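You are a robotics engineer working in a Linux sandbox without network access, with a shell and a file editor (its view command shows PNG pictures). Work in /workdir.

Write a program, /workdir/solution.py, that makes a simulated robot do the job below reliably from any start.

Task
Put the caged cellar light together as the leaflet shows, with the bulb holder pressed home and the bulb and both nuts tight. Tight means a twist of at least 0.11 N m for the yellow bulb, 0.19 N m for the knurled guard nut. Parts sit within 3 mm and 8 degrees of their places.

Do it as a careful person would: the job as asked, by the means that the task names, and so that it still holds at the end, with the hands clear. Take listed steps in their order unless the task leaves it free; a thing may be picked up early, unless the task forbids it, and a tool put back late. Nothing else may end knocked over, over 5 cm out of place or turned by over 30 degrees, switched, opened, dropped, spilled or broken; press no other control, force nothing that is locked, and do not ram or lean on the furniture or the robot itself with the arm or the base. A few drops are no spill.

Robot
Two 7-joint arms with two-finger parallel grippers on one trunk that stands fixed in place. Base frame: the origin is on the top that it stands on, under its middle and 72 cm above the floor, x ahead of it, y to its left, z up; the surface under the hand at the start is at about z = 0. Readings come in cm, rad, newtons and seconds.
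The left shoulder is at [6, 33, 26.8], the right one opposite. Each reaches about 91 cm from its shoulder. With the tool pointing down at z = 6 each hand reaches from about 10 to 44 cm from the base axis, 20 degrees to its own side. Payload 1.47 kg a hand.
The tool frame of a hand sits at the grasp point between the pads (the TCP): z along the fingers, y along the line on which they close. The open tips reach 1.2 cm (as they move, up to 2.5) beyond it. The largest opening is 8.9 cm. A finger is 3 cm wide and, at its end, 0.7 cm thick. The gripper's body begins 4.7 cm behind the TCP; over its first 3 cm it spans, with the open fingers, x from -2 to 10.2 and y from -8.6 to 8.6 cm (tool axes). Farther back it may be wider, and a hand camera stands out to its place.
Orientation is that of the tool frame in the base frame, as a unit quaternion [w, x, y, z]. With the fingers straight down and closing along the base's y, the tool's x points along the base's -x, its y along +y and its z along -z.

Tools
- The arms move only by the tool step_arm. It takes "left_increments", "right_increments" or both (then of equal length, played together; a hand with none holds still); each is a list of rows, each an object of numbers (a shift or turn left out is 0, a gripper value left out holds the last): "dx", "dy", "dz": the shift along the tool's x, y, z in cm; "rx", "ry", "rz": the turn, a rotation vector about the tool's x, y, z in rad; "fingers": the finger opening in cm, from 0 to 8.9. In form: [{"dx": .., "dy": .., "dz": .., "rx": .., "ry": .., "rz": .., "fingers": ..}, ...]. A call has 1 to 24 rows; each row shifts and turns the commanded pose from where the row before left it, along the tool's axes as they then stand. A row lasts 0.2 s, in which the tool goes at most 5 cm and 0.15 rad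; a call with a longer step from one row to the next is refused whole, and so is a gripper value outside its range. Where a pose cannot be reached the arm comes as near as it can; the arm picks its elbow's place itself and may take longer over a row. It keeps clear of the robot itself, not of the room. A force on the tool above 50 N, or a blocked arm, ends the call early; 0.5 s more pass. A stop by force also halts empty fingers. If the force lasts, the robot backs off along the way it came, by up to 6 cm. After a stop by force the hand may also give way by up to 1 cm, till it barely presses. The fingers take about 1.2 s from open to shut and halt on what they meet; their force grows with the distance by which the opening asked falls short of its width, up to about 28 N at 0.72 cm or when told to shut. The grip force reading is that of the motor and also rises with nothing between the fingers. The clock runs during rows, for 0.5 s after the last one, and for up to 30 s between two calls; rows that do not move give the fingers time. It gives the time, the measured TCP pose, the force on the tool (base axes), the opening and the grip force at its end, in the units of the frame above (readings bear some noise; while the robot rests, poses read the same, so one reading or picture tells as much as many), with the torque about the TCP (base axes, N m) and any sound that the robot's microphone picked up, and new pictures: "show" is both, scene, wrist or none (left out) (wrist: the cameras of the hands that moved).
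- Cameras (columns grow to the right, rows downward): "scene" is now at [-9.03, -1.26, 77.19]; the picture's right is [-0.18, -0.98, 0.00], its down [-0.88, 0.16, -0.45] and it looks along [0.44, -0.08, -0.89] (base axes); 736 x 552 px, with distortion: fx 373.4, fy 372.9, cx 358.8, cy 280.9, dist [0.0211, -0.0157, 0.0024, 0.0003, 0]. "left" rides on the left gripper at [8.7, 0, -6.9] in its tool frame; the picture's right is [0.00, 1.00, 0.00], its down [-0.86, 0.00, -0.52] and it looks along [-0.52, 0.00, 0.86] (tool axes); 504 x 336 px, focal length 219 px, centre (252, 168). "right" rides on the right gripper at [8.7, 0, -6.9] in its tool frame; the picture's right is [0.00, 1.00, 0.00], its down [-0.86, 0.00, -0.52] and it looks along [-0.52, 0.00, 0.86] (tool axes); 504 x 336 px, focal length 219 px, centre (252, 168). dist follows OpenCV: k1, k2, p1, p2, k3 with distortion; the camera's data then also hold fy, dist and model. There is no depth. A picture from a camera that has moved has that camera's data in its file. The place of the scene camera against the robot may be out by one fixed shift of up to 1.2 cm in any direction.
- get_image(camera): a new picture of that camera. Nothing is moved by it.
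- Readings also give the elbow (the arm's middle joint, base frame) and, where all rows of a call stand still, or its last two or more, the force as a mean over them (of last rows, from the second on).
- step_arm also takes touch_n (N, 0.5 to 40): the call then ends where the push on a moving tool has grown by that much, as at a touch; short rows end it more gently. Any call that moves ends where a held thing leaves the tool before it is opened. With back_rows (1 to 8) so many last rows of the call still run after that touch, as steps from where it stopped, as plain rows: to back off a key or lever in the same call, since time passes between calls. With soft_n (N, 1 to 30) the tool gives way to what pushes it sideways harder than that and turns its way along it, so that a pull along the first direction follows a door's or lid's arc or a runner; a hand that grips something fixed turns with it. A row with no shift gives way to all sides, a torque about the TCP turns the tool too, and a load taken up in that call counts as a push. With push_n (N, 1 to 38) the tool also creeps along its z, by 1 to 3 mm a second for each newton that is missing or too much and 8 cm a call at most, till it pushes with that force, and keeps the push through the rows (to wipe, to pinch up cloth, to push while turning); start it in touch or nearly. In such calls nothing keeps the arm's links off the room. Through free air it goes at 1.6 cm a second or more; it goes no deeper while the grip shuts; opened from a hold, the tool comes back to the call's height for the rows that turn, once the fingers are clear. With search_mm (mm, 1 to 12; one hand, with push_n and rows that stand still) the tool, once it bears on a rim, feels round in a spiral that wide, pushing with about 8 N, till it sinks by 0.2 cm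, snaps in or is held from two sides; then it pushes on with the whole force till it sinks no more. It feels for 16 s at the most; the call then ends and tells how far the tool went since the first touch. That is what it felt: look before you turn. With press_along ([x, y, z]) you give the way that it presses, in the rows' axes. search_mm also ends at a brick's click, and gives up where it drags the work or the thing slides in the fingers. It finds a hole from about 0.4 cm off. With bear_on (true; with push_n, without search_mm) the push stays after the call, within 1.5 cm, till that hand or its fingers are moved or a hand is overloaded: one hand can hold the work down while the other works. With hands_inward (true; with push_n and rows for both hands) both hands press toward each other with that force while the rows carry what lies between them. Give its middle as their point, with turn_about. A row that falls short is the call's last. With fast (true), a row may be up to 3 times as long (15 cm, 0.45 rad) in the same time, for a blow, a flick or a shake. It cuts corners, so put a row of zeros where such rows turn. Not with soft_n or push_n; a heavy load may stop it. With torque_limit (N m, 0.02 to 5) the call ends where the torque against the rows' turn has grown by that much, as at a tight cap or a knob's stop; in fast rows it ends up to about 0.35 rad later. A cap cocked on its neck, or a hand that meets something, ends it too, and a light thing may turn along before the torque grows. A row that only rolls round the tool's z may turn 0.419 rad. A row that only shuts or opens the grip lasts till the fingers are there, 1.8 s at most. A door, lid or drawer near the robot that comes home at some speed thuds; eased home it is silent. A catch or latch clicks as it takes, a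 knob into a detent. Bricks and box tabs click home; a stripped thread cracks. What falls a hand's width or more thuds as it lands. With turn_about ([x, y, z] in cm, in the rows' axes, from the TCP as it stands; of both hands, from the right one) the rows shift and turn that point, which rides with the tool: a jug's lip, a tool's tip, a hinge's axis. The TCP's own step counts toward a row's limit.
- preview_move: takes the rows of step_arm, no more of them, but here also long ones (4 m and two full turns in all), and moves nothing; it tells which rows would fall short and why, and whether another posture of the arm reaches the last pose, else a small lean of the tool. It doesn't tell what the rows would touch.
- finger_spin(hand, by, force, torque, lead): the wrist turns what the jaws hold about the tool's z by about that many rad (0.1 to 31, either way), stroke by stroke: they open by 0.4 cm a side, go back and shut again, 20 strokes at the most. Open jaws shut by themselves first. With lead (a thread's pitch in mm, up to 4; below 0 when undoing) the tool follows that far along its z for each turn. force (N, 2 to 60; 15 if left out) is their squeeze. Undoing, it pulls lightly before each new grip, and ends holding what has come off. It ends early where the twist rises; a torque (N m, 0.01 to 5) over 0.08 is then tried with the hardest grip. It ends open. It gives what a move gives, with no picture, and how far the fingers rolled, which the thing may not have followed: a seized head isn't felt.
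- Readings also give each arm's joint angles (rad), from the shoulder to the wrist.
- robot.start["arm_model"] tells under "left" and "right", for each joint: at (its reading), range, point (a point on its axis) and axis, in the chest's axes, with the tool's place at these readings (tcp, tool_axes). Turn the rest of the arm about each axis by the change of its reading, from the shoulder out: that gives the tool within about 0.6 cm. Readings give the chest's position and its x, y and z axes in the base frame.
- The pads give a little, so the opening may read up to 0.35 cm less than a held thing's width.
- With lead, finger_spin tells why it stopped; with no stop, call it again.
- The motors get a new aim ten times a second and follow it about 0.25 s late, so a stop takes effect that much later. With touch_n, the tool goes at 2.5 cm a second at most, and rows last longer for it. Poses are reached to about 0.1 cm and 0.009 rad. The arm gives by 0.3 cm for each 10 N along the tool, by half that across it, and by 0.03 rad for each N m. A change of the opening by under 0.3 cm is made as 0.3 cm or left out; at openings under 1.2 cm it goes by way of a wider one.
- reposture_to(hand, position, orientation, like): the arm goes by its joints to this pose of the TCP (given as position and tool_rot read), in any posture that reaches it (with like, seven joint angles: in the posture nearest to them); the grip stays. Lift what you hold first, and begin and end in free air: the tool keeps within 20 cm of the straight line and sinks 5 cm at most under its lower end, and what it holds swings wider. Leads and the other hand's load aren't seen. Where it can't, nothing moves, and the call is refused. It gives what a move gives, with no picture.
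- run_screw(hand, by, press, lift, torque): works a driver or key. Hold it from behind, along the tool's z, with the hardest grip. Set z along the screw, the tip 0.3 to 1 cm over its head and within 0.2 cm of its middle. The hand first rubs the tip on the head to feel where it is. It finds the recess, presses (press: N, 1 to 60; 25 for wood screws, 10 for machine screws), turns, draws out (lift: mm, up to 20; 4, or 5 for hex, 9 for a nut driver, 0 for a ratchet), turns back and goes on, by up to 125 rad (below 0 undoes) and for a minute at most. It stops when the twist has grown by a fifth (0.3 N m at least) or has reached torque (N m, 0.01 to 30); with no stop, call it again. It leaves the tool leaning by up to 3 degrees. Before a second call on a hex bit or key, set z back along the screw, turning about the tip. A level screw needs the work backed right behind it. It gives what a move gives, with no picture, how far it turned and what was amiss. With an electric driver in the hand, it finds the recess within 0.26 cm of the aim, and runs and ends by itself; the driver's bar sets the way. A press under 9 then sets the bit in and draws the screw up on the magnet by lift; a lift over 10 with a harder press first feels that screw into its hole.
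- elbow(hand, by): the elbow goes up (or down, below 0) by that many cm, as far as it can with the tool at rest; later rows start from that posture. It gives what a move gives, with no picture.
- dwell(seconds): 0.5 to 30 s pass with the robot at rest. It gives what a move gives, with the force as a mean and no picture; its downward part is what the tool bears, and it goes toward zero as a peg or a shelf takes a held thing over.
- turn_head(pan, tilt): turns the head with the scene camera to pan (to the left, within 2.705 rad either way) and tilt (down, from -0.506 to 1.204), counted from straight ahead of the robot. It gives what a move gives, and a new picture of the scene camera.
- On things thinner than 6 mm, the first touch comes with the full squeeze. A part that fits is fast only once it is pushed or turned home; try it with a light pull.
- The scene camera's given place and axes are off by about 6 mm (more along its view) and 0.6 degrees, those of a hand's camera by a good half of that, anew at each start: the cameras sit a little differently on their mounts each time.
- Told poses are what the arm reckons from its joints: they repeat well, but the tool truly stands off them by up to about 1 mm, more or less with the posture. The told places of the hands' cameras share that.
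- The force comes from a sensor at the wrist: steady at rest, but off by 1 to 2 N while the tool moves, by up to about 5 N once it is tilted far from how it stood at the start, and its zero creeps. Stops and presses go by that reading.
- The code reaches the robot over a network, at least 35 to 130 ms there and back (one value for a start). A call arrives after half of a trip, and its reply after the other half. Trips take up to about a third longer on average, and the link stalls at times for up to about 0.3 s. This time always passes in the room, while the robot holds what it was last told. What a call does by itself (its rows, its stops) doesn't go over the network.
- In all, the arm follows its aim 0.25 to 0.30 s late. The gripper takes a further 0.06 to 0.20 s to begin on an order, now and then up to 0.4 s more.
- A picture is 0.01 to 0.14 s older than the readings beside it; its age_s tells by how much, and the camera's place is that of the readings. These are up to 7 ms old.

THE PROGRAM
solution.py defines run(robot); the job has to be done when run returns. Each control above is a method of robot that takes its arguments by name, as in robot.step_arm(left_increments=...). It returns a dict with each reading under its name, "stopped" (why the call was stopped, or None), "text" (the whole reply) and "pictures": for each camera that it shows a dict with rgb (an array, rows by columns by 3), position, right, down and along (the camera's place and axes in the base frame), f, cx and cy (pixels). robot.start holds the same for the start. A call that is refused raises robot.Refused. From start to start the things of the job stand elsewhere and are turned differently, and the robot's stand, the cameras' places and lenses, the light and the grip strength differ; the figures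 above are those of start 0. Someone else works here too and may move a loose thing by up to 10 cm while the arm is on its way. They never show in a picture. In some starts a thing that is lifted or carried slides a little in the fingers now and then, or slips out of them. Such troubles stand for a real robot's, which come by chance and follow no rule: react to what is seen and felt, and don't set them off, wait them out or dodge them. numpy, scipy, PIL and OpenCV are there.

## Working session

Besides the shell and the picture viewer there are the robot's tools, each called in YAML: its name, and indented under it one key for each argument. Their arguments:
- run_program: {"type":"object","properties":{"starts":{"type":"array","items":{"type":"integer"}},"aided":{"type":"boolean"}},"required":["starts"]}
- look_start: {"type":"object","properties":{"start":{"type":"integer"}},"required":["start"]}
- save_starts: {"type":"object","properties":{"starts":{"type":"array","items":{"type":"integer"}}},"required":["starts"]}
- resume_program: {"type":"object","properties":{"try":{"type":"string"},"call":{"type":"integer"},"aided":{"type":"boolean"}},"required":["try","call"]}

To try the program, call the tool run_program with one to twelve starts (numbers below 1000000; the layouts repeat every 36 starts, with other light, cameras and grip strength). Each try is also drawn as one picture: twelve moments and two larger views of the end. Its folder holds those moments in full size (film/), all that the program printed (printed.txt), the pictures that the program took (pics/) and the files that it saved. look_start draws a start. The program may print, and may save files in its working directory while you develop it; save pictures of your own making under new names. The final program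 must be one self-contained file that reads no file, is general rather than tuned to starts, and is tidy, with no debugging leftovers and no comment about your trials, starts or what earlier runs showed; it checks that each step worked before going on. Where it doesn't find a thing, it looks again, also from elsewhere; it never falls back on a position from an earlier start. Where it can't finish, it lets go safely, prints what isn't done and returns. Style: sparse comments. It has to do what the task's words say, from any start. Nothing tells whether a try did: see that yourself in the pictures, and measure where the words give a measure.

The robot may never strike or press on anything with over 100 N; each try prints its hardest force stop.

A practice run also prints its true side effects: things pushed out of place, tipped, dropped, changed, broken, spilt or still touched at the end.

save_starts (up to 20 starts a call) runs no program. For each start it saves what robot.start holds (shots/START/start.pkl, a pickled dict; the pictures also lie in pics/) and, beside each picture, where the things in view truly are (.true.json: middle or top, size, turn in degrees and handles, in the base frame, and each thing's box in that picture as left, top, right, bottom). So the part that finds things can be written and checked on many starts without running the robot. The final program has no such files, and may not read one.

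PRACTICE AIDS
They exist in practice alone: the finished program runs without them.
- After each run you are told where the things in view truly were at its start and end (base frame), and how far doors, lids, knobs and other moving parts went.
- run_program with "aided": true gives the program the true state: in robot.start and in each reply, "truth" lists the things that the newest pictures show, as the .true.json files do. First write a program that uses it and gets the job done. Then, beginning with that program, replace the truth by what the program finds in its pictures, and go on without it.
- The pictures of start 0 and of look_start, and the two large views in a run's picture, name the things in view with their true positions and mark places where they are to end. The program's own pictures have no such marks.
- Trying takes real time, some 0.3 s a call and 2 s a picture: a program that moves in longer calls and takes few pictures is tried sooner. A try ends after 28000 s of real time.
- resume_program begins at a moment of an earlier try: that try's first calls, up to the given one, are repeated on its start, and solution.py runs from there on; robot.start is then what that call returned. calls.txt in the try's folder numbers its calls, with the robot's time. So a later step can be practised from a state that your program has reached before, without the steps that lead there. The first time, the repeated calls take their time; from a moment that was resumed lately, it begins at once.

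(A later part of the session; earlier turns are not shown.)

```bash
cd /workdir; ls; ls src dev; wc -l src/*
```

```text
base_dev.py
dev
lib_dev.py
mont.py
pics
runs
shots
solution.py
src
start0
tab.py
dev:
build.py
data.py
e1.py
e2.py
e3.py
e4.py
e5.py
fit_base.py
fit_parts.py
fitlib.py
mk.sh
rect.py
survey0.py
t_cal.py
t_find.py
tri.py

src:
a_geometry.py
b_models.py
c_kinematics.py
d_vision.py
e_arm.py
  308 src/a_geometry.py
  129 src/b_models.py
   91 src/c_kinematics.py
  193 src/d_vision.py
  240 src/e_arm.py
  961 total
```

```bash
cd /workdir; cat src/a_geometry.py
```

```text
"""Assembles the caged cellar light: holder, collar, bulb, gasket, globe, guard and two nuts.

Lengths are in cm. Poses are 4x4 matrices in the base frame. Every part has its z along its
axis, pointing up as it stands in the finished light, and its origin in its lowest face.
"""
import functools
import itertools

import cv2
import numpy as np
from scipy.spatial.transform import Rotation

X, Y, Z = np.eye(3)


def unit(v):
    v = np.asarray(v, float)
    return v / np.maximum(np.linalg.norm(v, axis=-1, keepdims=True), 1e-9)


def norm(v):
    return float(np.linalg.norm(v))


def wrapped(a, period=2 * np.pi):
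    return (a + period / 2) % period - period / 2


def heading(v):
    return float(np.degrees(np.arctan2(v[1], v[0])))


def rotvec(v):
    return cv2.Rodrigues(np.asarray(v, float))[0]


def turn(axis, degrees):
    return rotvec(unit(axis) * np.radians(degrees))


def turn_between(A, B):
    """Rotation vector, in base axes, that takes the attitude of A to that of B."""
    return Rotation.from_matrix(B[:3, :3] @ A[:3, :3].T).as_rotvec()


def angle(a, b):
    return float(np.degrees(np.arccos(np.clip(unit(a) @ unit(b), -1, 1))))


def swing(a, b):
    """Shortest rotation that takes direction a to direction b."""
    axis = np.cross(a, b)
    if norm(axis) < 1e-8:
        axis = np.cross(a, X if abs(unit(a)[0]) < 0.9 else Y)
    return turn(axis, angle(a, b))


def pose(p=(0, 0, 0), R=None):
    T = np.eye(4)
    T[:3, 3] = p
    if R is not None:
        T[:3, :3] = R
    return T


def poses(points, rotations):
    T = np.tile(np.eye(4), (len(points), 1, 1))
    T[:, :3, 3], T[:, :3, :3] = points, rotations
    return T


def inverse(T):
    return pose(-T[:3, :3].T @ T[:3, 3], T[:3, :3].T)


def apply(T, points):
    return np.asarray(points, float) @ T[:3, :3].T + T[:3, 3]


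def local(T, points):
    return (np.asarray(points, float) - T[:3, 3]) @ T[:3, :3]


def shifted(T, by):
    return pose(T[:3, 3] + by, T[:3, :3])


def nudged(T, step):
    """T after a small shift and turn in its own axes."""
    return T @ pose(step[:3], rotvec(step[3:]))


def between(A, B, s):
    return pose(A[:3, 3] + s * (B[:3, 3] - A[:3, 3]), rotvec(s * turn_between(A, B)) @ A[:3, :3])


def circle(radius, z, at=(0, 0), count=None, span=(0, 360)):
    """Points and tangents of a level circle or arc."""
    count = count or int(np.clip(radius * 14 * (span[1] - span[0]) / 360, 8, 56))
    a = np.radians(span[0] + (np.arange(count) + 0.5) / count * (span[1] - span[0]))
    return (np.c_[at[0] + radius * np.cos(a), at[1] + radius * np.sin(a), np.full(count, float(z))],
            np.c_[-np.sin(a), np.cos(a), np.zeros(count)])


def line(a, b, count):
    a, b = np.array(a, float), np.array(b, float)
    s = (np.arange(count)[:, None] + 0.5) / count
    return a + s * (b - a), np.tile(unit(b - a), (count, 1))


def joined(curves):
    return tuple(np.concatenate(c) for c in zip(*curves))


def corners(low, high):
    return np.array(list(itertools.product(*zip(low, high))), float)


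def chord(low, high, starts, ways):
    """From how far to how far each ray runs inside a box."""
    ways = np.where(np.abs(ways) < 1e-9, 1e-9, ways)
    a, b = (low - starts) / ways, (high - starts) / ways
    return np.minimum(a, b).max(-1), np.maximum(a, b).min(-1)


def box_distance(low, high, points):
    q = np.maximum(low - points, points - high)
    out = np.maximum(q, 0)
    inside = np.maximum(np.maximum(q[..., 0], q[..., 1]), q[..., 2])
    return np.sqrt(np.einsum('...i,...i', out, out)) + np.minimum(inside, 0)


class Body:
    def hides(self, points, ways, lengths):
        """Which rays from these points pass through the body."""
        near, far = chord(self.low, self.high, points, ways)
        near, far = np.maximum(near, 0.15), np.minimum(far, lengths)
        hit = near < far
        if hit.any():
            along = near[hit, None] + (far - near)[hit, None] * np.linspace(0, 1, 28) ** 1.4
            hit[hit] = self.distance(points[hit, None] + along[..., None] * ways[hit, None]).min(1) < -0.04
        return hit


class Box(Body):
    def __init__(self, a, b, frame=np.eye(4)):
        self.first, self.last, self.frame = np.minimum(a, b), np.maximum(a, b), frame
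        self.corners = apply(frame, corners(a, b))
        self.low, self.high = self.corners.min(0), self.corners.max(0)

    def distance(self, points):
        return box_distance(self.first, self.last, local(self.frame, points))

    def hides(self, points, ways, lengths):
        near, far = chord(self.first + 0.03, self.last - 0.03, local(self.frame, points), ways @ self.frame[:3, :3])
        return np.maximum(near, 0) < np.minimum(far, lengths)

    def skin(self, spacing):
        counts = np.ceil((self.last - self.first) / spacing).astype(int)
        grid = np.array(list(itertools.product(*(np.linspace(0, 1, n + 1) for n in counts))))
        return apply(self.frame, self.first + grid[(grid % 1 == 0).any(1)] * (self.last - self.first))


class Outline:
    """Signed distance to a plane polygon, kept as a table."""
    CELL = 0.04

    def __init__(self, polygon):
        self.low = polygon.min(0) - 3
        size = ((polygon.max(0) + 3 - self.low) / self.CELL).astype(int) + 1
        mask = np.zeros(size[::-1], np.uint8)
        cv2.fillPoly(mask, [np.round((polygon - self.low) / self.CELL * 16).astype(np.int32)], 1, shift=4)
        outside, inside = (cv2.distanceTransform(m, cv2.DIST_L2, cv2.DIST_MASK_PRECISE) for m in (1 - mask, mask))
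        self.table = (outside - np.maximum(inside - 1, 0)) * self.CELL

    def distance(self, u, v):
        u, v = (u - self.low[0]) / self.CELL, (v - self.low[1]) / self.CELL
        i, j = np.clip(u, 0, self.table.shape[1] - 1), np.clip(v, 0, self.table.shape[0] - 1)
        return self.table[(j + 0.5).astype(int), (i + 0.5).astype(int)] + np.hypot(u - i, v - j) * self.CELL


class Plate(Body):
    def __init__(self, polygon, bottom, top):
        self.outline = Outline(polygon)
        self.low, self.high = np.r_[polygon.min(0), bottom], np.r_[polygon.max(0), top]

    def distance(self, points):
        across = self.outline.distance(points[..., 0], points[..., 1])
        along = np.maximum(self.low[2] - points[..., 2], points[..., 2] - self.high[2])
        return np.hypot(np.maximum(across, 0), np.maximum(along, 0)) + np.minimum(np.maximum(across, along), 0)


class Turned(Body):
    """A body of revolution. Its (radius, z) profile runs outward below and inward on top."""

    def __init__(self, profile, at=(0, 0), spacing=0.45):
        self.profile = p = np.array(profile, float)
        self.at, radius = np.array([*at, 0.0]), p[:, 0].max()
        self.low, self.high = self.at + (-radius, -radius, p[:, 1].min()), self.at + (radius, radius, p[:, 1].max())
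        solid = p[0, 0] == 0
        self.outline = Outline(np.r_[p, p[::-1] * (-1, 1)] if solid else p)
        ends = p[1:] if solid else np.roll(p, -1, 0)
        sides = ends - p[:len(ends)]
        flanks = []
        for start, side in zip(p, sides):
            if side[1] > 1e-6:
                count = max(1, round(norm(side) / spacing))
                flanks += [(*(start + side * (k + 0.5) / count), *unit(side)) for k in range(count)]
        self.flanks = np.array(flanks)
        self.rims = [circle(*p[k], at) for k in range(len(sides))
                     if p[k, 0] > 0 and angle(sides[k - 1], sides[k]) > 35]

    def distance(self, points):
        q = points - self.at
        return self.outline.distance(np.hypot(q[..., 0], q[..., 1]), q[..., 2])

    def limbs(self, eye):
        """Points and tangents where the flanks turn away from the eye."""
        e = eye - self.at
        r, z, dr, dz = np.tile(self.flanks, (2, 1)).T
        cosine = (r + dr / dz * (e[2] - z)) / max(np.hypot(e[0], e[1]), 1e-6)
        a = np.arctan2(e[1], e[0]) + np.repeat([1, -1], len(self.flanks)) * np.arccos(np.clip(cosine, -1, 1))
        c, s, real = np.cos(a), np.sin(a), np.abs(cosine) < 1
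        points = np.c_[r * c, r * s, z]
        return (points + self.at)[real], unit(np.cross(np.c_[dz * c, dz * s, -dr], points - e))[real]


class Balls(Body):
    def __init__(self, centres, radii):
        self.centres, self.radii = centres, radii
        self.low, self.high = (centres - radii[:, None]).min(0), (centres + radii[:, None]).max(0)

    def distance(self, points):
        squares = (points ** 2).sum(-1)[..., None] - 2 * points @ self.centres.T + (self.centres ** 2).sum(-1)
        return (np.sqrt(np.maximum(squares, 0)) - self.radii).min(-1)


class Wires:
    def __init__(self, curves, radius):
        (self.points, self.tangents), self.radius = joined(curves), radius

    def limbs(self, eye):
        side = self.radius * unit(np.cross(self.tangents, self.points - eye))
        return np.r_[self.points + side, self.points - side], np.tile(self.tangents, (2, 1))


class Shape:
    """Bodies that are seen, bodies that only take up room, and further edges to recognise it by."""

    def __init__(self, bodies=(), hull=(), curves=(), wires=(), clear=False):
        self.bodies, self.opaque = [*bodies, *hull], [] if clear else bodies
        self.low, self.high = np.min([b.low for b in self.bodies], 0), np.max([b.high for b in self.bodies], 0)
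        self.middle = (self.low + self.high) / 2
        turned = [b for b in bodies if isinstance(b, Turned)]
        self.round = [*turned, *wires]
        self.curves = [*curves, *(rim for b in turned for rim in b.rims)]

    def distance(self, points):
        return np.minimum.reduce([b.distance(points) for b in self.bodies])

    def edges(self, eye):
        return joined([*self.curves, *(b.limbs(eye) for b in self.round)])

    def skin(self):
        """Points on the outside."""
        points = []
        for body in self.bodies:
            if isinstance(body, Turned):
                rings = np.r_[body.profile, body.flanks[::3, :2]]
                points += [circle(r, z, body.at[:2], 12)[0] for r, z in rings if r > 0]
        return np.concatenate(points + [c[0] for c in self.curves])


class Thing:
    def __init__(self, shape, T=None):
        self.shape, self.T = shape, T

    @property
    def middle(self):
        return apply(self.T, self.shape.middle)

    @property
    def axis(self):
        return self.T[:3, 2]

    def edges(self, eye):
        points, tangents = self.shape.edges(local(self.T, eye))
        return apply(self.T, points), tangents @ self.T[:3, :3].T

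    def distance(self, points, within):
        """Distance of each point; beyond `within` only a lower bound."""
        p = local(self.T, points)
        d = box_distance(self.shape.low, self.shape.high, p)
        near = d < within
        if near.any():
            d[near] = self.shape.distance(p[near])
        return d

    def hides(self, points, eye):
        points, eye = local(self.T, points), local(self.T, eye)
        ways, lengths = unit(eye - points), np.linalg.norm(eye - points, axis=1)
        near, far = chord(self.shape.low, self.shape.high, points, ways)
        hidden, through = np.zeros(len(points), bool), np.maximum(near, 0) < np.minimum(far, lengths)
        if through.any():
            for body in self.shape.opaque:
                hidden[through] |= body.hides(points[through], ways[through], lengths[through])
        return hidden
```

```bash
cd /workdir; cat src/b_models.py src/c_kinematics.py
```

```text
from a_geometry import *  # build: drop


def rod(radius, bottom, top, at=(0, 0)):
    return Turned([(0, bottom), (radius, bottom), (radius, top), (0, top)], at)


def ring(inner, outer, height):
    return Turned([(inner, 0), (outer, 0), (outer, height), (inner, height)])


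def dome(radius, z):
    return [(radius * np.cos(a), z + radius * np.sin(a)) for a in np.radians(np.arange(0, 90, 12))] + [(0, z + radius)]


def frame_lines(low, high, z):
    points = [(low[0], low[1], z), (high[0], low[1], z), (high[0], high[1], z), (low[0], high[1], z)]
    return [line(a, b, int(norm(np.subtract(a, b)) / 1.2)) for a, b in zip(points, points[1:] + points[:1])]


def diamond(big, small, bottom, top):
    """The plate of the base or the guard, and its upper edge."""
    a = np.degrees(np.arcsin((big - small) / STUD))
    edge = []
    for side, half in ((1, 0), (-1, 180)):
        edge += [circle(small, top, (0, side * STUD), 6, (half + a, half + 180 - a)),
                 circle(big, top, (0, 0), 8, (half - a, half + a))]
        for way in (1, -1):
            out = np.array([way * np.cos(np.radians(a)), side * np.sin(np.radians(a)), 0])
            edge.append(line(big * out + (0, 0, top), small * out + (0, side * STUD, top), 10))
    polygon = cv2.convexHull(joined(edge)[0][:, :2].astype(np.float32))[:, 0].astype(float)
    return Plate(polygon, bottom, top), edge


def base_shape():
    plate, edge = diamond(4.8, 1.2, 1.2, 1.87)
    body = Turned([(0, 1.4), (4.3, 1.4), (4.3, 4.0), (4.1, 4.22), (2.47, 4.22), (2.47, 5.5), (0, 5.5)])
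    post = [(0, 1.4), (0.7, 1.4), (0.7, 5.15), (0.3, 5.15), (0.3, 6.3), (0.15, 6.6), (0, 6.6)]
    posts = [Turned(post, (0, y)) for y in (STUD, -STUD)]
    holes = [circle(0.24, 5.5, (0, y)) for y in (PIN, -PIN)]
    return Shape([plate, body, *posts, Box((3, -1, 1.8), (6, 1, 3.8))], curves=edge + holes)


def board_shape():
    rack = (2.2, -27), (7.8, -12)
    rails = [Box((-8.8, y - 0.4, 1), (-1.2, y + 0.4, 2)) for y in (22.9, 26.7)]
    return Shape([Box((-10, -30, 0), (10, 30, BOARD_TOP)), Box((*rack[0], 1), (*rack[1], 3.2))], rails,
                 frame_lines((-10, -30), (10, 30), BOARD_TOP) + frame_lines(*rack, 3.2) + [circle(1.4, 3.2, (5, -23.5))])


def guard_shape():
    plate, edge = diamond(4.1, 1.1, 0, 0.4)
    holes = [circle(3.13, 0.4, count=30)] + [circle(0.37, 0.4, (0, y)) for y in (STUD, -STUD)]
    bow = [(3.6, 0.5), (3.6, 9.3), (3.3, 10.5), (2.2, 11.45), (1.1, 11.5)]
    wires = [circle(3.55, z, count=24) for z in (4.0, 8.1)]
    for a in (45, 135, 225, 315):
        points = [turn(Z, a) @ (r, 0, z) for r, z in bow]
        wires += [line(p, q, round(norm(q - p) / 0.9)) for p, q in zip(points, points[1:])]
    cage = Turned([(0, 0.1), (3.75, 0.1), (3.75, 9.4), (3.45, 10.6), (2.3, 11.6), (0, 11.6)])
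    return Shape([plate, rod(1.1, 11.4, 13)], [cage], edge + holes, [Wires(wires, 0.13)])


def leaflet_shape(front=-9.7, back=9.7):
    lean = pose((-9.7, 0, 0), turn(Y, np.degrees(np.arctan2(15.4, 26.5))))
    sheet = Box((0, -21, 0), (0.5, 21, 30.65), lean)
    a, b, c, d = apply(lean, [(0, -21, 0), (0, 21, 0), (0, 21, 30.65), (0, -21, 30.65)])
    return Shape([sheet], [Box((0.5, -21, -6), (16, 21, 24), lean), Box((4, -21, 0), (9.7, 21, 25))],
                 [line(a, b, 30), line(b, c, 24), line(c, d, 30), line(d, a, 24)])


def finger_tip(width):
    """How far the fingers reach beyond the TCP."""
    return np.sqrt(5.5 ** 2 - (width / 2 - 0.89) ** 2) - 3.0


def pad_edges(width):
    far, near, end, root = -1.41, 1.52, finger_tip(width) - 0.265, finger_tip(width) - 4.015
    sides = [((far, root + 0.5), (far, end - 0.5)), ((near, root + 0.5), (near, end - 0.5)),
             ((-1, end), (1, end)), ((-0.8, root), (0.8, root))]
    return joined([line((a[0], y, a[1]), (b[0], y, b[1]), 6) for a, b in sides for y in (width / 2, -width / 2)])


@functools.lru_cache(None)
def hand_model(width):
    """The gripper's shape, points on it and the room that each point should keep."""
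    half, tip = width / 2, finger_tip(width)
    pieces = [(Box((-2.1, -5.4, -7.7), (3.5, 5.4, -4.7)), 1.5, 0.5),
              (Box((-3.7, -4.6, -15), (3.7, 4.6, -8.2)), 2.0, 0.6),
              (Box((-5.6, -2, -12.3), (-3.2, 2, -8)), 1.5, 0.4),
              (Box((7.5, -1.8, -10.3), (11, 1.8, -6.3)), 1.4, 0.8),
              (Box((3.5, -1.4, -13), (8, 1.4, -9)), 2.0, 0.6)]
    for side in (1, -1):
        pieces += [(Box((-1.5, side * half, tip - 0.7), (1.5, side * (half + 0.7), tip)), 0.75, 0.1),
                   (Box((-1.5, side * half, tip - 4.2), (1.5, side * (half + 1.4), tip - 0.9)), 1.0, 0.15),
                   (Box((-1.1, side * (half + 0.4), tip - 5.4), (1.1, side * (half + 2.6), tip - 4.2)), 1.2, 0.3),
                   (Box((-1.1, side * (half + 0.8), -9), (1.1, side * (half + 4.2), tip - 5.6)), 1.7, 0.3)]
    skins = [box.skin(spacing) for box, spacing, _ in pieces]
    boxes = [box for box, _, _ in pieces]
    return (Shape(boxes[:3] + boxes[5:], boxes[3:5]), np.concatenate(skins),
            np.concatenate([np.full(len(skin), room) for skin, (_, _, room) in zip(skins, pieces)]))


def hand(width):
    return hand_model(round(float(np.clip(width, 0, OPEN)), 1))


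OPEN = 8.9
STUD = 7.2
PIN = 0.9
BOARD_TOP = 1.2

BASE = base_shape()
BOARD = board_shape()
LEAFLET = leaflet_shape()
GUARD = guard_shape()
HOLDER = Shape([Turned([(0, 0), (2.15, 0), (2.15, 0.8), (1.8, 0.8), (1.8, 3), (1.35, 3), (1.35, 0.87), (0, 0.87)]),
                rod(0.2, -1.1, 0.1, (0, PIN)), rod(0.2, -1.1, 0.1, (0, -PIN))])
COLLAR = Shape([ring(1.84, 2.35, 1.6)])
BULB = Shape([Turned([(0, 0), (0.5, 0), (1.28, 0.4), (1.28, 2.2), (1.35, 3.2), (1.55, 3.9), (1.75, 4.6), (2.03, 5.3),
                      *dome(2.1, 6.2)])], curves=[circle(1.31, 2.15)])
GASKET = Shape([ring(2.6, 3.4, 0.5)])
GLOBE = Shape([Turned([(0, 0), (3.5, 0), (3.5, 0.6), (3.0, 0.6), *dome(3.0, 8.2)], spacing=0.6)], clear=True)
NUT = Shape([Turned([(0.3, 0), (0.75, 0), (0.75, 0.5), (1.2, 0.5), (1.2, 1.5), (0.3, 1.5)], spacing=0.3)])

MAST = Shape([rod(5.7, 0, 7), Box((-8, -2.9, 0), (8, 2.9, 10.5)), Box((-16, -3.5, 0), (3.5, 3.5, 66))],
             [Box((-22, -12, 64), (4, 12, 95))])
TABLE = Shape(hull=[Box((-200, -200, -50), (200, 200, 0))])
SURROUNDINGS = Shape(hull=[Box((42, -200, 0), (90, 200, 200)), Box((-10, 38, 0), (20, 120, 9.5)),
                           Box((20, 42, 0), (50, 120, 29))])
from b_models import *  # build: drop


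class Linkage:
    """Kinematics of one arm, for many postures at once."""
    RADII = np.array([6.3, 6.3, 6.5, 7.5, 6.0, 5.5, 5.5, 5.5, 6.8, 4.8, 4.8, 5.3])

    def __init__(self, model, chest):
        self.rest, self.range = np.array(model['at']), np.array(model['range'])
        self.points, self.axes = apply(chest, model['point']), unit(np.array(model['axis']) @ chest[:3, :3].T)
        u, _, v = np.linalg.svd(np.array(model['tool_axes']).T)
        self.tool = chest @ pose(model['tcp'], u @ v)
        self.cross = np.array([np.cross(np.eye(3), a) for a in self.axes])
        self.shoulder = self.points[1]
        self.column = Thing(Shape([rod(6.5, 0, self.shoulder[2] + 6)]), pose(self.shoulder * (1, 1, 0)))
        rng = np.random.default_rng(0)
        stock = rng.uniform((0, -1.3, -1.1, 0.3, -2.7, -1.3, 0), (0, 1.3, 1.1, 3.0, 2.7, 2.7, 0), (30000, 7))
        T = self.chain(stock)[2]
        self.stock = stock[(T[:, 2, 2] < 0.3) & (T[:, 2, 3] > -3) & (T[:, 2, 3] < 50)]
        self.stock_bearings, self.stock_keys = self.keys(self.chain(self.stock)[2])

    def chain(self, q):
        """Joint points, joint axes and tool poses for postures q."""
        a = (np.atleast_2d(q) - self.rest)[..., None, None]
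        turns = np.eye(3) + np.sin(a) * self.cross + (1 - np.cos(a)) * (self.cross @ self.cross)
        points, axes = np.empty((2, len(a), 7, 3))
        R, p = turns[:, 0], self.points[0]
        points[:, 0], axes[:, 0] = p, self.axes[0]
        for k in range(1, 7):
            p = p + R @ (self.points[k] - self.points[k - 1])
            points[:, k], axes[:, k] = p, R @ self.axes[k]
            R = R @ turns[:, k]
        return points, axes, poses(p + R @ (self.tool[:3, 3] - self.points[6]), R @ self.tool[:3, :3])

    def balls(self, q):
        """Centres of the spheres that cover the links, and the tool poses."""
        points, axes, T = self.chain(q)
        shoulder, top, elbow, wrist = points[:, 1], points[:, 2], points[:, 3], points[:, 5]
        forearm = axes[:, 4] * np.sum(axes[:, 4] * (wrist - elbow), 1, keepdims=True)
        return np.stack([*(shoulder + s * (top - shoulder) for s in (0.3, 0.6, 0.85)), elbow,
                         *(wrist - s * forearm for s in (0.8, 0.6, 0.4, 0.2, 0)),
                         *(T[:, :3, 3] - back * T[:, :3, 2] for back in (26, 21.5, 17.5))], 1), T

    def keys(self, T):
        """The bearing of each pose from the shoulder, and what is left of the pose without it and the roll."""
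        p, z = T[:, :3, 3] - 20 * T[:, :3, 2] - self.shoulder, T[:, :3, 2]
        bearing = np.arctan2(p[:, 1], p[:, 0])
        c, s = np.cos(bearing), np.sin(bearing)
        return bearing, np.c_[np.hypot(p[:, 0], p[:, 1]) / 20, p[:, 2] / 20,
                              c * z[:, 0] + s * z[:, 1], c * z[:, 1] - s * z[:, 0], z[:, 2]]

    def seeds(self, goals, count):
        """For each goal, postures that nearly reach it."""
        bearings, keys = self.keys(goals)
        gaps = (self.stock_keys ** 2).sum(1) - 2 * keys @ self.stock_keys.T
        nearest = np.argpartition(gaps, count, 1)[:, :count]
        q = self.stock[nearest]
        q[..., 0] = wrapped((bearings[:, None] - self.stock_bearings[nearest]) * self.axes[0, 2])
        q, goals = q.reshape(-1, 7), np.repeat(goals, count, 0)
        _, axes, T = self.chain(q)
        now, wanted = T[:, :3, 0], goals[:, :3, 0]
        q[:, 6] = np.arctan2(np.sum(np.cross(now, wanted) * axes[:, 6], 1), np.sum(now * wanted, 1))
        return np.clip(q, *self.range.T).reshape(-1, count, 7)

    def solve(self, goals, seeds, rounds=20, margin=0.08):
        """Postures near the seeds that reach the goal poses, and which of them do."""
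        q = np.array(np.atleast_2d(seeds), float)
        goals = np.broadcast_to(goals, (len(q), 4, 4))
        low, high = self.range[:, 0] + margin, self.range[:, 1] - margin
        done, live = np.zeros(len(q), bool), np.arange(len(q))
        while len(live) and rounds:
            rounds -= 1
            points, axes, T = self.chain(q[live])
            miss = np.c_[(goals[live, :3, 3] - T[:, :3, 3]) / 30,
                         Rotation.from_matrix(goals[live, :3, :3] @ T[:, :3, :3].transpose(0, 2, 1)).as_rotvec()]
            size = np.linalg.norm(miss, axis=1)
            far = size > 5e-4
            done[live[~far]] = True
            live, miss, size = live[far], miss[far], size[far]
            J = np.concatenate([np.cross(axes, T[:, None, :3, 3] - points) / 30, axes], 2)[far]
            free = np.clip(np.minimum(q[live] - low, high - q[live]) / 0.4, 0.03, 1)[..., None]
            A = J.transpose(0, 2, 1) @ (J * free) + (1e-4 + 0.02 * size ** 2)[:, None, None] * np.eye(6)
            step = (J * free @ np.linalg.solve(A, miss[..., None]))[..., 0]
            step *= 0.7 / np.abs(step).max(1, keepdims=True, initial=0.7)
            q[live] = np.clip(q[live] + step, low, high)
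        return q, done

    def strain(self, q):
        """How awkward the postures are: joints near their ends, the elbow low or swung out."""
        spare = np.minimum(q - self.range[:, 0], self.range[:, 1] - q)
        return 5 * (np.maximum(0.55 - spare, 0) ** 2).sum(-1) + 0.25 * q[:, 1] ** 2 + 0.15 * q[:, 2] ** 2
```

```bash
cd /workdir; cat src/d_vision.py
```

```text
from c_kinematics import *  # build: drop

BINS = 8


class Mount:
    """How a camera really sits on its hand, against what is told."""
    SLACK = 0.35, 0.35, 0.7, 0.006, 0.006, 0.006

    def __init__(self):
        self.offset = np.zeros(6)


class View:
    """A picture, with the parts of the robot that stood in its way."""

    def __init__(self, shot, mount, tool, width, blockers):
        self.rgb, self.mount, self.tool, self.width = np.asarray(shot['rgb']), mount, tool, width
        self.blockers = [Thing(hand(width)[0], tool), *blockers]
        self.image = cv2.GaussianBlur(self.rgb.astype(np.float32), (0, 0), 0.7)
        u, _, v = np.linalg.svd(np.array([shot['right'], shot['down'], shot['along']]).T)
        self.told, self.focus = pose(shot['position'], u @ v), shot['f']
        self.centre, self.size = np.array([shot['cx'], shot['cy']]) - 0.5, np.array(self.rgb.shape[1::-1])
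        self.maps = {}

    @property
    def T(self):
        return nudged(self.told, self.mount.offset)

    @property
    def eye(self):
        return self.T[:3, 3]

    def project(self, points):
        q = local(self.T, points)
        return q[..., :2] / np.maximum(q[..., 2:], 0.1) * self.focus + self.centre

    def shows(self, points, others=()):
        pixels, eye = self.project(points), self.eye
        seen = ((pixels > 3) & (pixels < self.size - 4)).all(1)
        for thing in [*self.blockers, *others]:
            if seen.any():
                seen[seen] = ~thing.hides(points[seen], eye)
        return seen

    def normals(self, points, tangents):
        return unit(self.project(points + 0.01 * tangents) - self.project(points))[:, ::-1] * (1, -1)

    def outline(self, thing, others):
        """The edge points of a thing that are in sight, and their normals in the picture."""
        points, tangents = thing.edges(self.eye)
        seen = self.shows(points, [thing, *(t for t in others if t is not thing)])
        return points[seen], self.normals(points[seen], tangents[seen])

    def pad_outline(self):
        points, tangents = pad_edges(self.width)
        points = apply(self.tool, points)
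        return points, self.normals(points, tangents @ self.tool[:3, :3].T)

    def sample(self, image, pixels):
        pixels = np.asarray(pixels, np.float32)
        return cv2.remap(image, pixels[..., 0], pixels[..., 1], cv2.INTER_LINEAR, borderMode=cv2.BORDER_REPLICATE)

    def nearest_edges(self, pixels, normals, reach):
        """How far along each normal the likeliest edge lies, and how clear it is."""
        steps = np.arange(-reach - 1, reach + 1.01, 0.5)
        lines = pixels[:, None] + steps[:, None] * normals[:, None]
        aside = 1.2 * normals[:, None, ::-1] * (1, -1)
        left, middle, right = (self.sample(self.image, lines + k * aside) for k in (-1, 0, 1))
        profile = (left + middle + right) / 3
        slope = np.linalg.norm(profile[:, 2:] - profile[:, :-2], axis=2)
        skew = np.linalg.norm(right - left, axis=2)[:, 2:-2] / 2.4
        before, here, after = slope[:, :-2], slope[:, 1:-1], slope[:, 2:]
        strength = np.maximum(here - 1.5 * skew - 1.5, 0)
        strength = (here >= before) * (here > after) * strength / (strength + 5)
        best = np.arange(len(pixels)), (strength * np.exp(-(steps[2:-2] / reach) ** 2 * 1.4)).argmax(1)
        bend = np.minimum(before - 2 * here + after, -1e-6)[best]
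        return steps[2:-2][best[1]] + np.clip(0.25 * (before - after)[best] / bend, -0.25, 0.25), strength[best]

    def edge_map(self, spread):
        """For each direction, how much more of an edge there is near each pixel than in other directions."""
        if spread not in self.maps:
            du, dv = (cv2.Sobel(self.image, -1, *order) / 8 for order in ((1, 0), (0, 1)))
            double = (du ** 2 - dv ** 2 + 2j * du * dv).sum(2)
            slope, direction = np.sqrt(np.abs(double)), np.angle(double) / 2
            grid = np.dstack(np.meshgrid(*map(np.arange, self.size)))
            across = np.dstack([np.cos(direction), np.sin(direction)])
            crest = (slope >= self.sample(slope, grid + across)) & (slope >= self.sample(slope, grid - across))
            strength = np.maximum(slope - 2.5, 0)
            strength = crest * strength / (strength + 4)
            disc = cv2.getStructuringElement(cv2.MORPH_ELLIPSE, (2 * spread + 1,) * 2)
            maps = []
            for k in range(BINS):
                aligned = strength * np.maximum(np.cos(2 * (direction - np.pi * k / BINS)), 0) ** 3
                maps.append(cv2.GaussianBlur(cv2.dilate(aligned.astype(np.float32), disc), (0, 0), 0.5 * spread))
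            self.maps[spread] = np.pad(maps - 0.6 * np.mean(maps, 0), ((0, 0), (1, 1), (1, 1)))
        return self.maps[spread]

    def responses(self, points, normals, shifts, spread):
        """The mean answer of the edge map to the points, for each shift of them."""
        maps, T = self.edge_map(spread), self.T
        a, b = local(T, points).T.astype(np.float32), (shifts @ T[:3, :3]).T.astype(np.float32)
        scale = np.float32(self.focus) / np.maximum(a[2] + b[2, :, None], 1)
        u, v = (np.clip((a[k] + b[k, :, None]) * scale + np.float32(self.centre[k] + 1.5), 0, self.size[k] + 1)
                .astype(np.int32) for k in (0, 1))
        bins = np.round(np.arctan2(normals[:, 1], normals[:, 0]) / np.pi * BINS).astype(np.int32) % BINS
        return maps.take((bins * maps.shape[1] + v) * maps.shape[2] + u).mean(1)


class Unknown:
    """A thing whose pose is to be fitted: how far it may be off along and about the axes of a frame."""

    def __init__(self, thing, slack, frame=None):
        self.thing, self.slack = thing, np.array(slack, float)
        self.frame = pose(thing.middle) if frame is None else frame
        self.start, self.step = inverse(self.frame) @ thing.T, np.zeros(6)

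    def update(self, change):
        self.step += change
        self.thing.T = self.frame @ pose(self.step[:3], rotvec(self.step[3:])) @ self.start


def fit(unknowns, views, others=(), reaches=(5, 4, 3, 2, 2), calibrate=False):
    """Moves the things, and on request the camera mounts, until their edges lie on those in the pictures."""
    mounts = list(dict.fromkeys(view.mount for view in views)) if calibrate else []
    others = list(dict.fromkeys([*others, *(u.thing for u in unknowns)]))
    first_mount, first_view = 6 * len(unknowns), 6 * (len(unknowns) + len(mounts))
    slack = np.concatenate([*(u.slack for u in unknowns), *[Mount.SLACK] * len(mounts), np.full(3 * len(views), 0.03)])
    for reach in reaches:
        rows, misses, weights = [], [], []
        for (i, unknown), (j, view) in itertools.product(enumerate(unknowns + [None] * calibrate), enumerate(views)):
            points, normals = view.outline(unknown.thing, others) if unknown else view.pad_outline()
            if len(points) < 4:
                continue
            miss, weight = view.nearest_edges(view.project(points), normals, reach)
            T = view.T
            q = local(T, points)
            pull = np.c_[normals, -(normals * q[:, :2]).sum(1) / q[:, 2]] * view.focus / q[:, 2:]
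            J = np.zeros((len(points), len(slack)))
            if unknown:
                own = pull @ T[:3, :3].T @ unknown.frame[:3, :3]
                J[:, 6 * i:6 * i + 6] = np.c_[own, np.cross(local(unknown.frame, points) - unknown.step[:3], own)]
                J[:, first_view + 3 * j:first_view + 3 * j + 3] = pull
            if calibrate:
                k = first_mount + 6 * mounts.index(view.mount)
                J[:, k:k + 6] = -np.c_[pull, np.cross(q, pull)]
            rows.append(J), misses.append(miss), weights.append(weight)
        if not rows:
            return
        J, miss, weight = map(np.concatenate, (rows, misses, weights))
        now = np.concatenate([*(u.step for u in unknowns), *(m.offset for m in mounts), np.zeros(3 * len(views))])
        change = np.zeros(len(slack))
        for _ in range(5):
            trust = weight / (1 + ((miss - J @ change) / (0.3 * reach)) ** 2) / (0.5 * reach) ** 2
            change = np.linalg.solve(J.T @ (J * trust[:, None]) + np.diag(slack ** -2),
                                     J.T @ (trust * miss) - now / slack ** 2)
        for i, unknown in enumerate(unknowns):
            unknown.update(change[6 * i:6 * i + 6])
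        for k, mount in enumerate(mounts):
            mount.offset = mount.offset + change[first_mount + 6 * k:first_mount + 6 * k + 6]


def agreement(thing, views, others=()):
    """The share of the thing's visible edges that the pictures bear out."""
    found, count = 0.0, 15
    for view in views:
        points, normals = view.outline(thing, others)
        if len(points):
            miss, strength = view.nearest_edges(view.project(points), normals, 2)
            found, count = found + (strength * np.exp(-miss ** 2 / 1.5)).sum(), count + len(points)
    return found / count


def sweep(shape, R, places, views, others, spread, count=48):
    """How well the shape matches the pictures in attitude R with its middle at each of the places."""
    total, seen = np.zeros(len(places)), np.full(len(places), 0.7)
    _, tiles = np.unique(np.floor(places[:, :2] / 14) @ (100, 1), return_inverse=True)
    for tile in range(tiles.max() + 1):
        index = np.flatnonzero(tiles == tile)
        middle = places[index].mean(0)
        model = Thing(shape, pose(middle - R @ shape.middle, R))
        for view, sight in zip(views, others):
            chosen = index[sight[index]]
            if not len(chosen):
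                continue
            points, tangents = model.edges(view.eye)
            some = np.linspace(0, len(points) - 1, min(len(points), 2 * count)).astype(int)
            some = some[~model.hides(points[some], view.eye)]
            some = some[::max(1, round(len(some) / count))]
            total[chosen] += view.responses(points[some], view.normals(points[some], tangents[some]),
                                            places[chosen] - middle, spread)
            seen[chosen] += 1
    return total / seen
```

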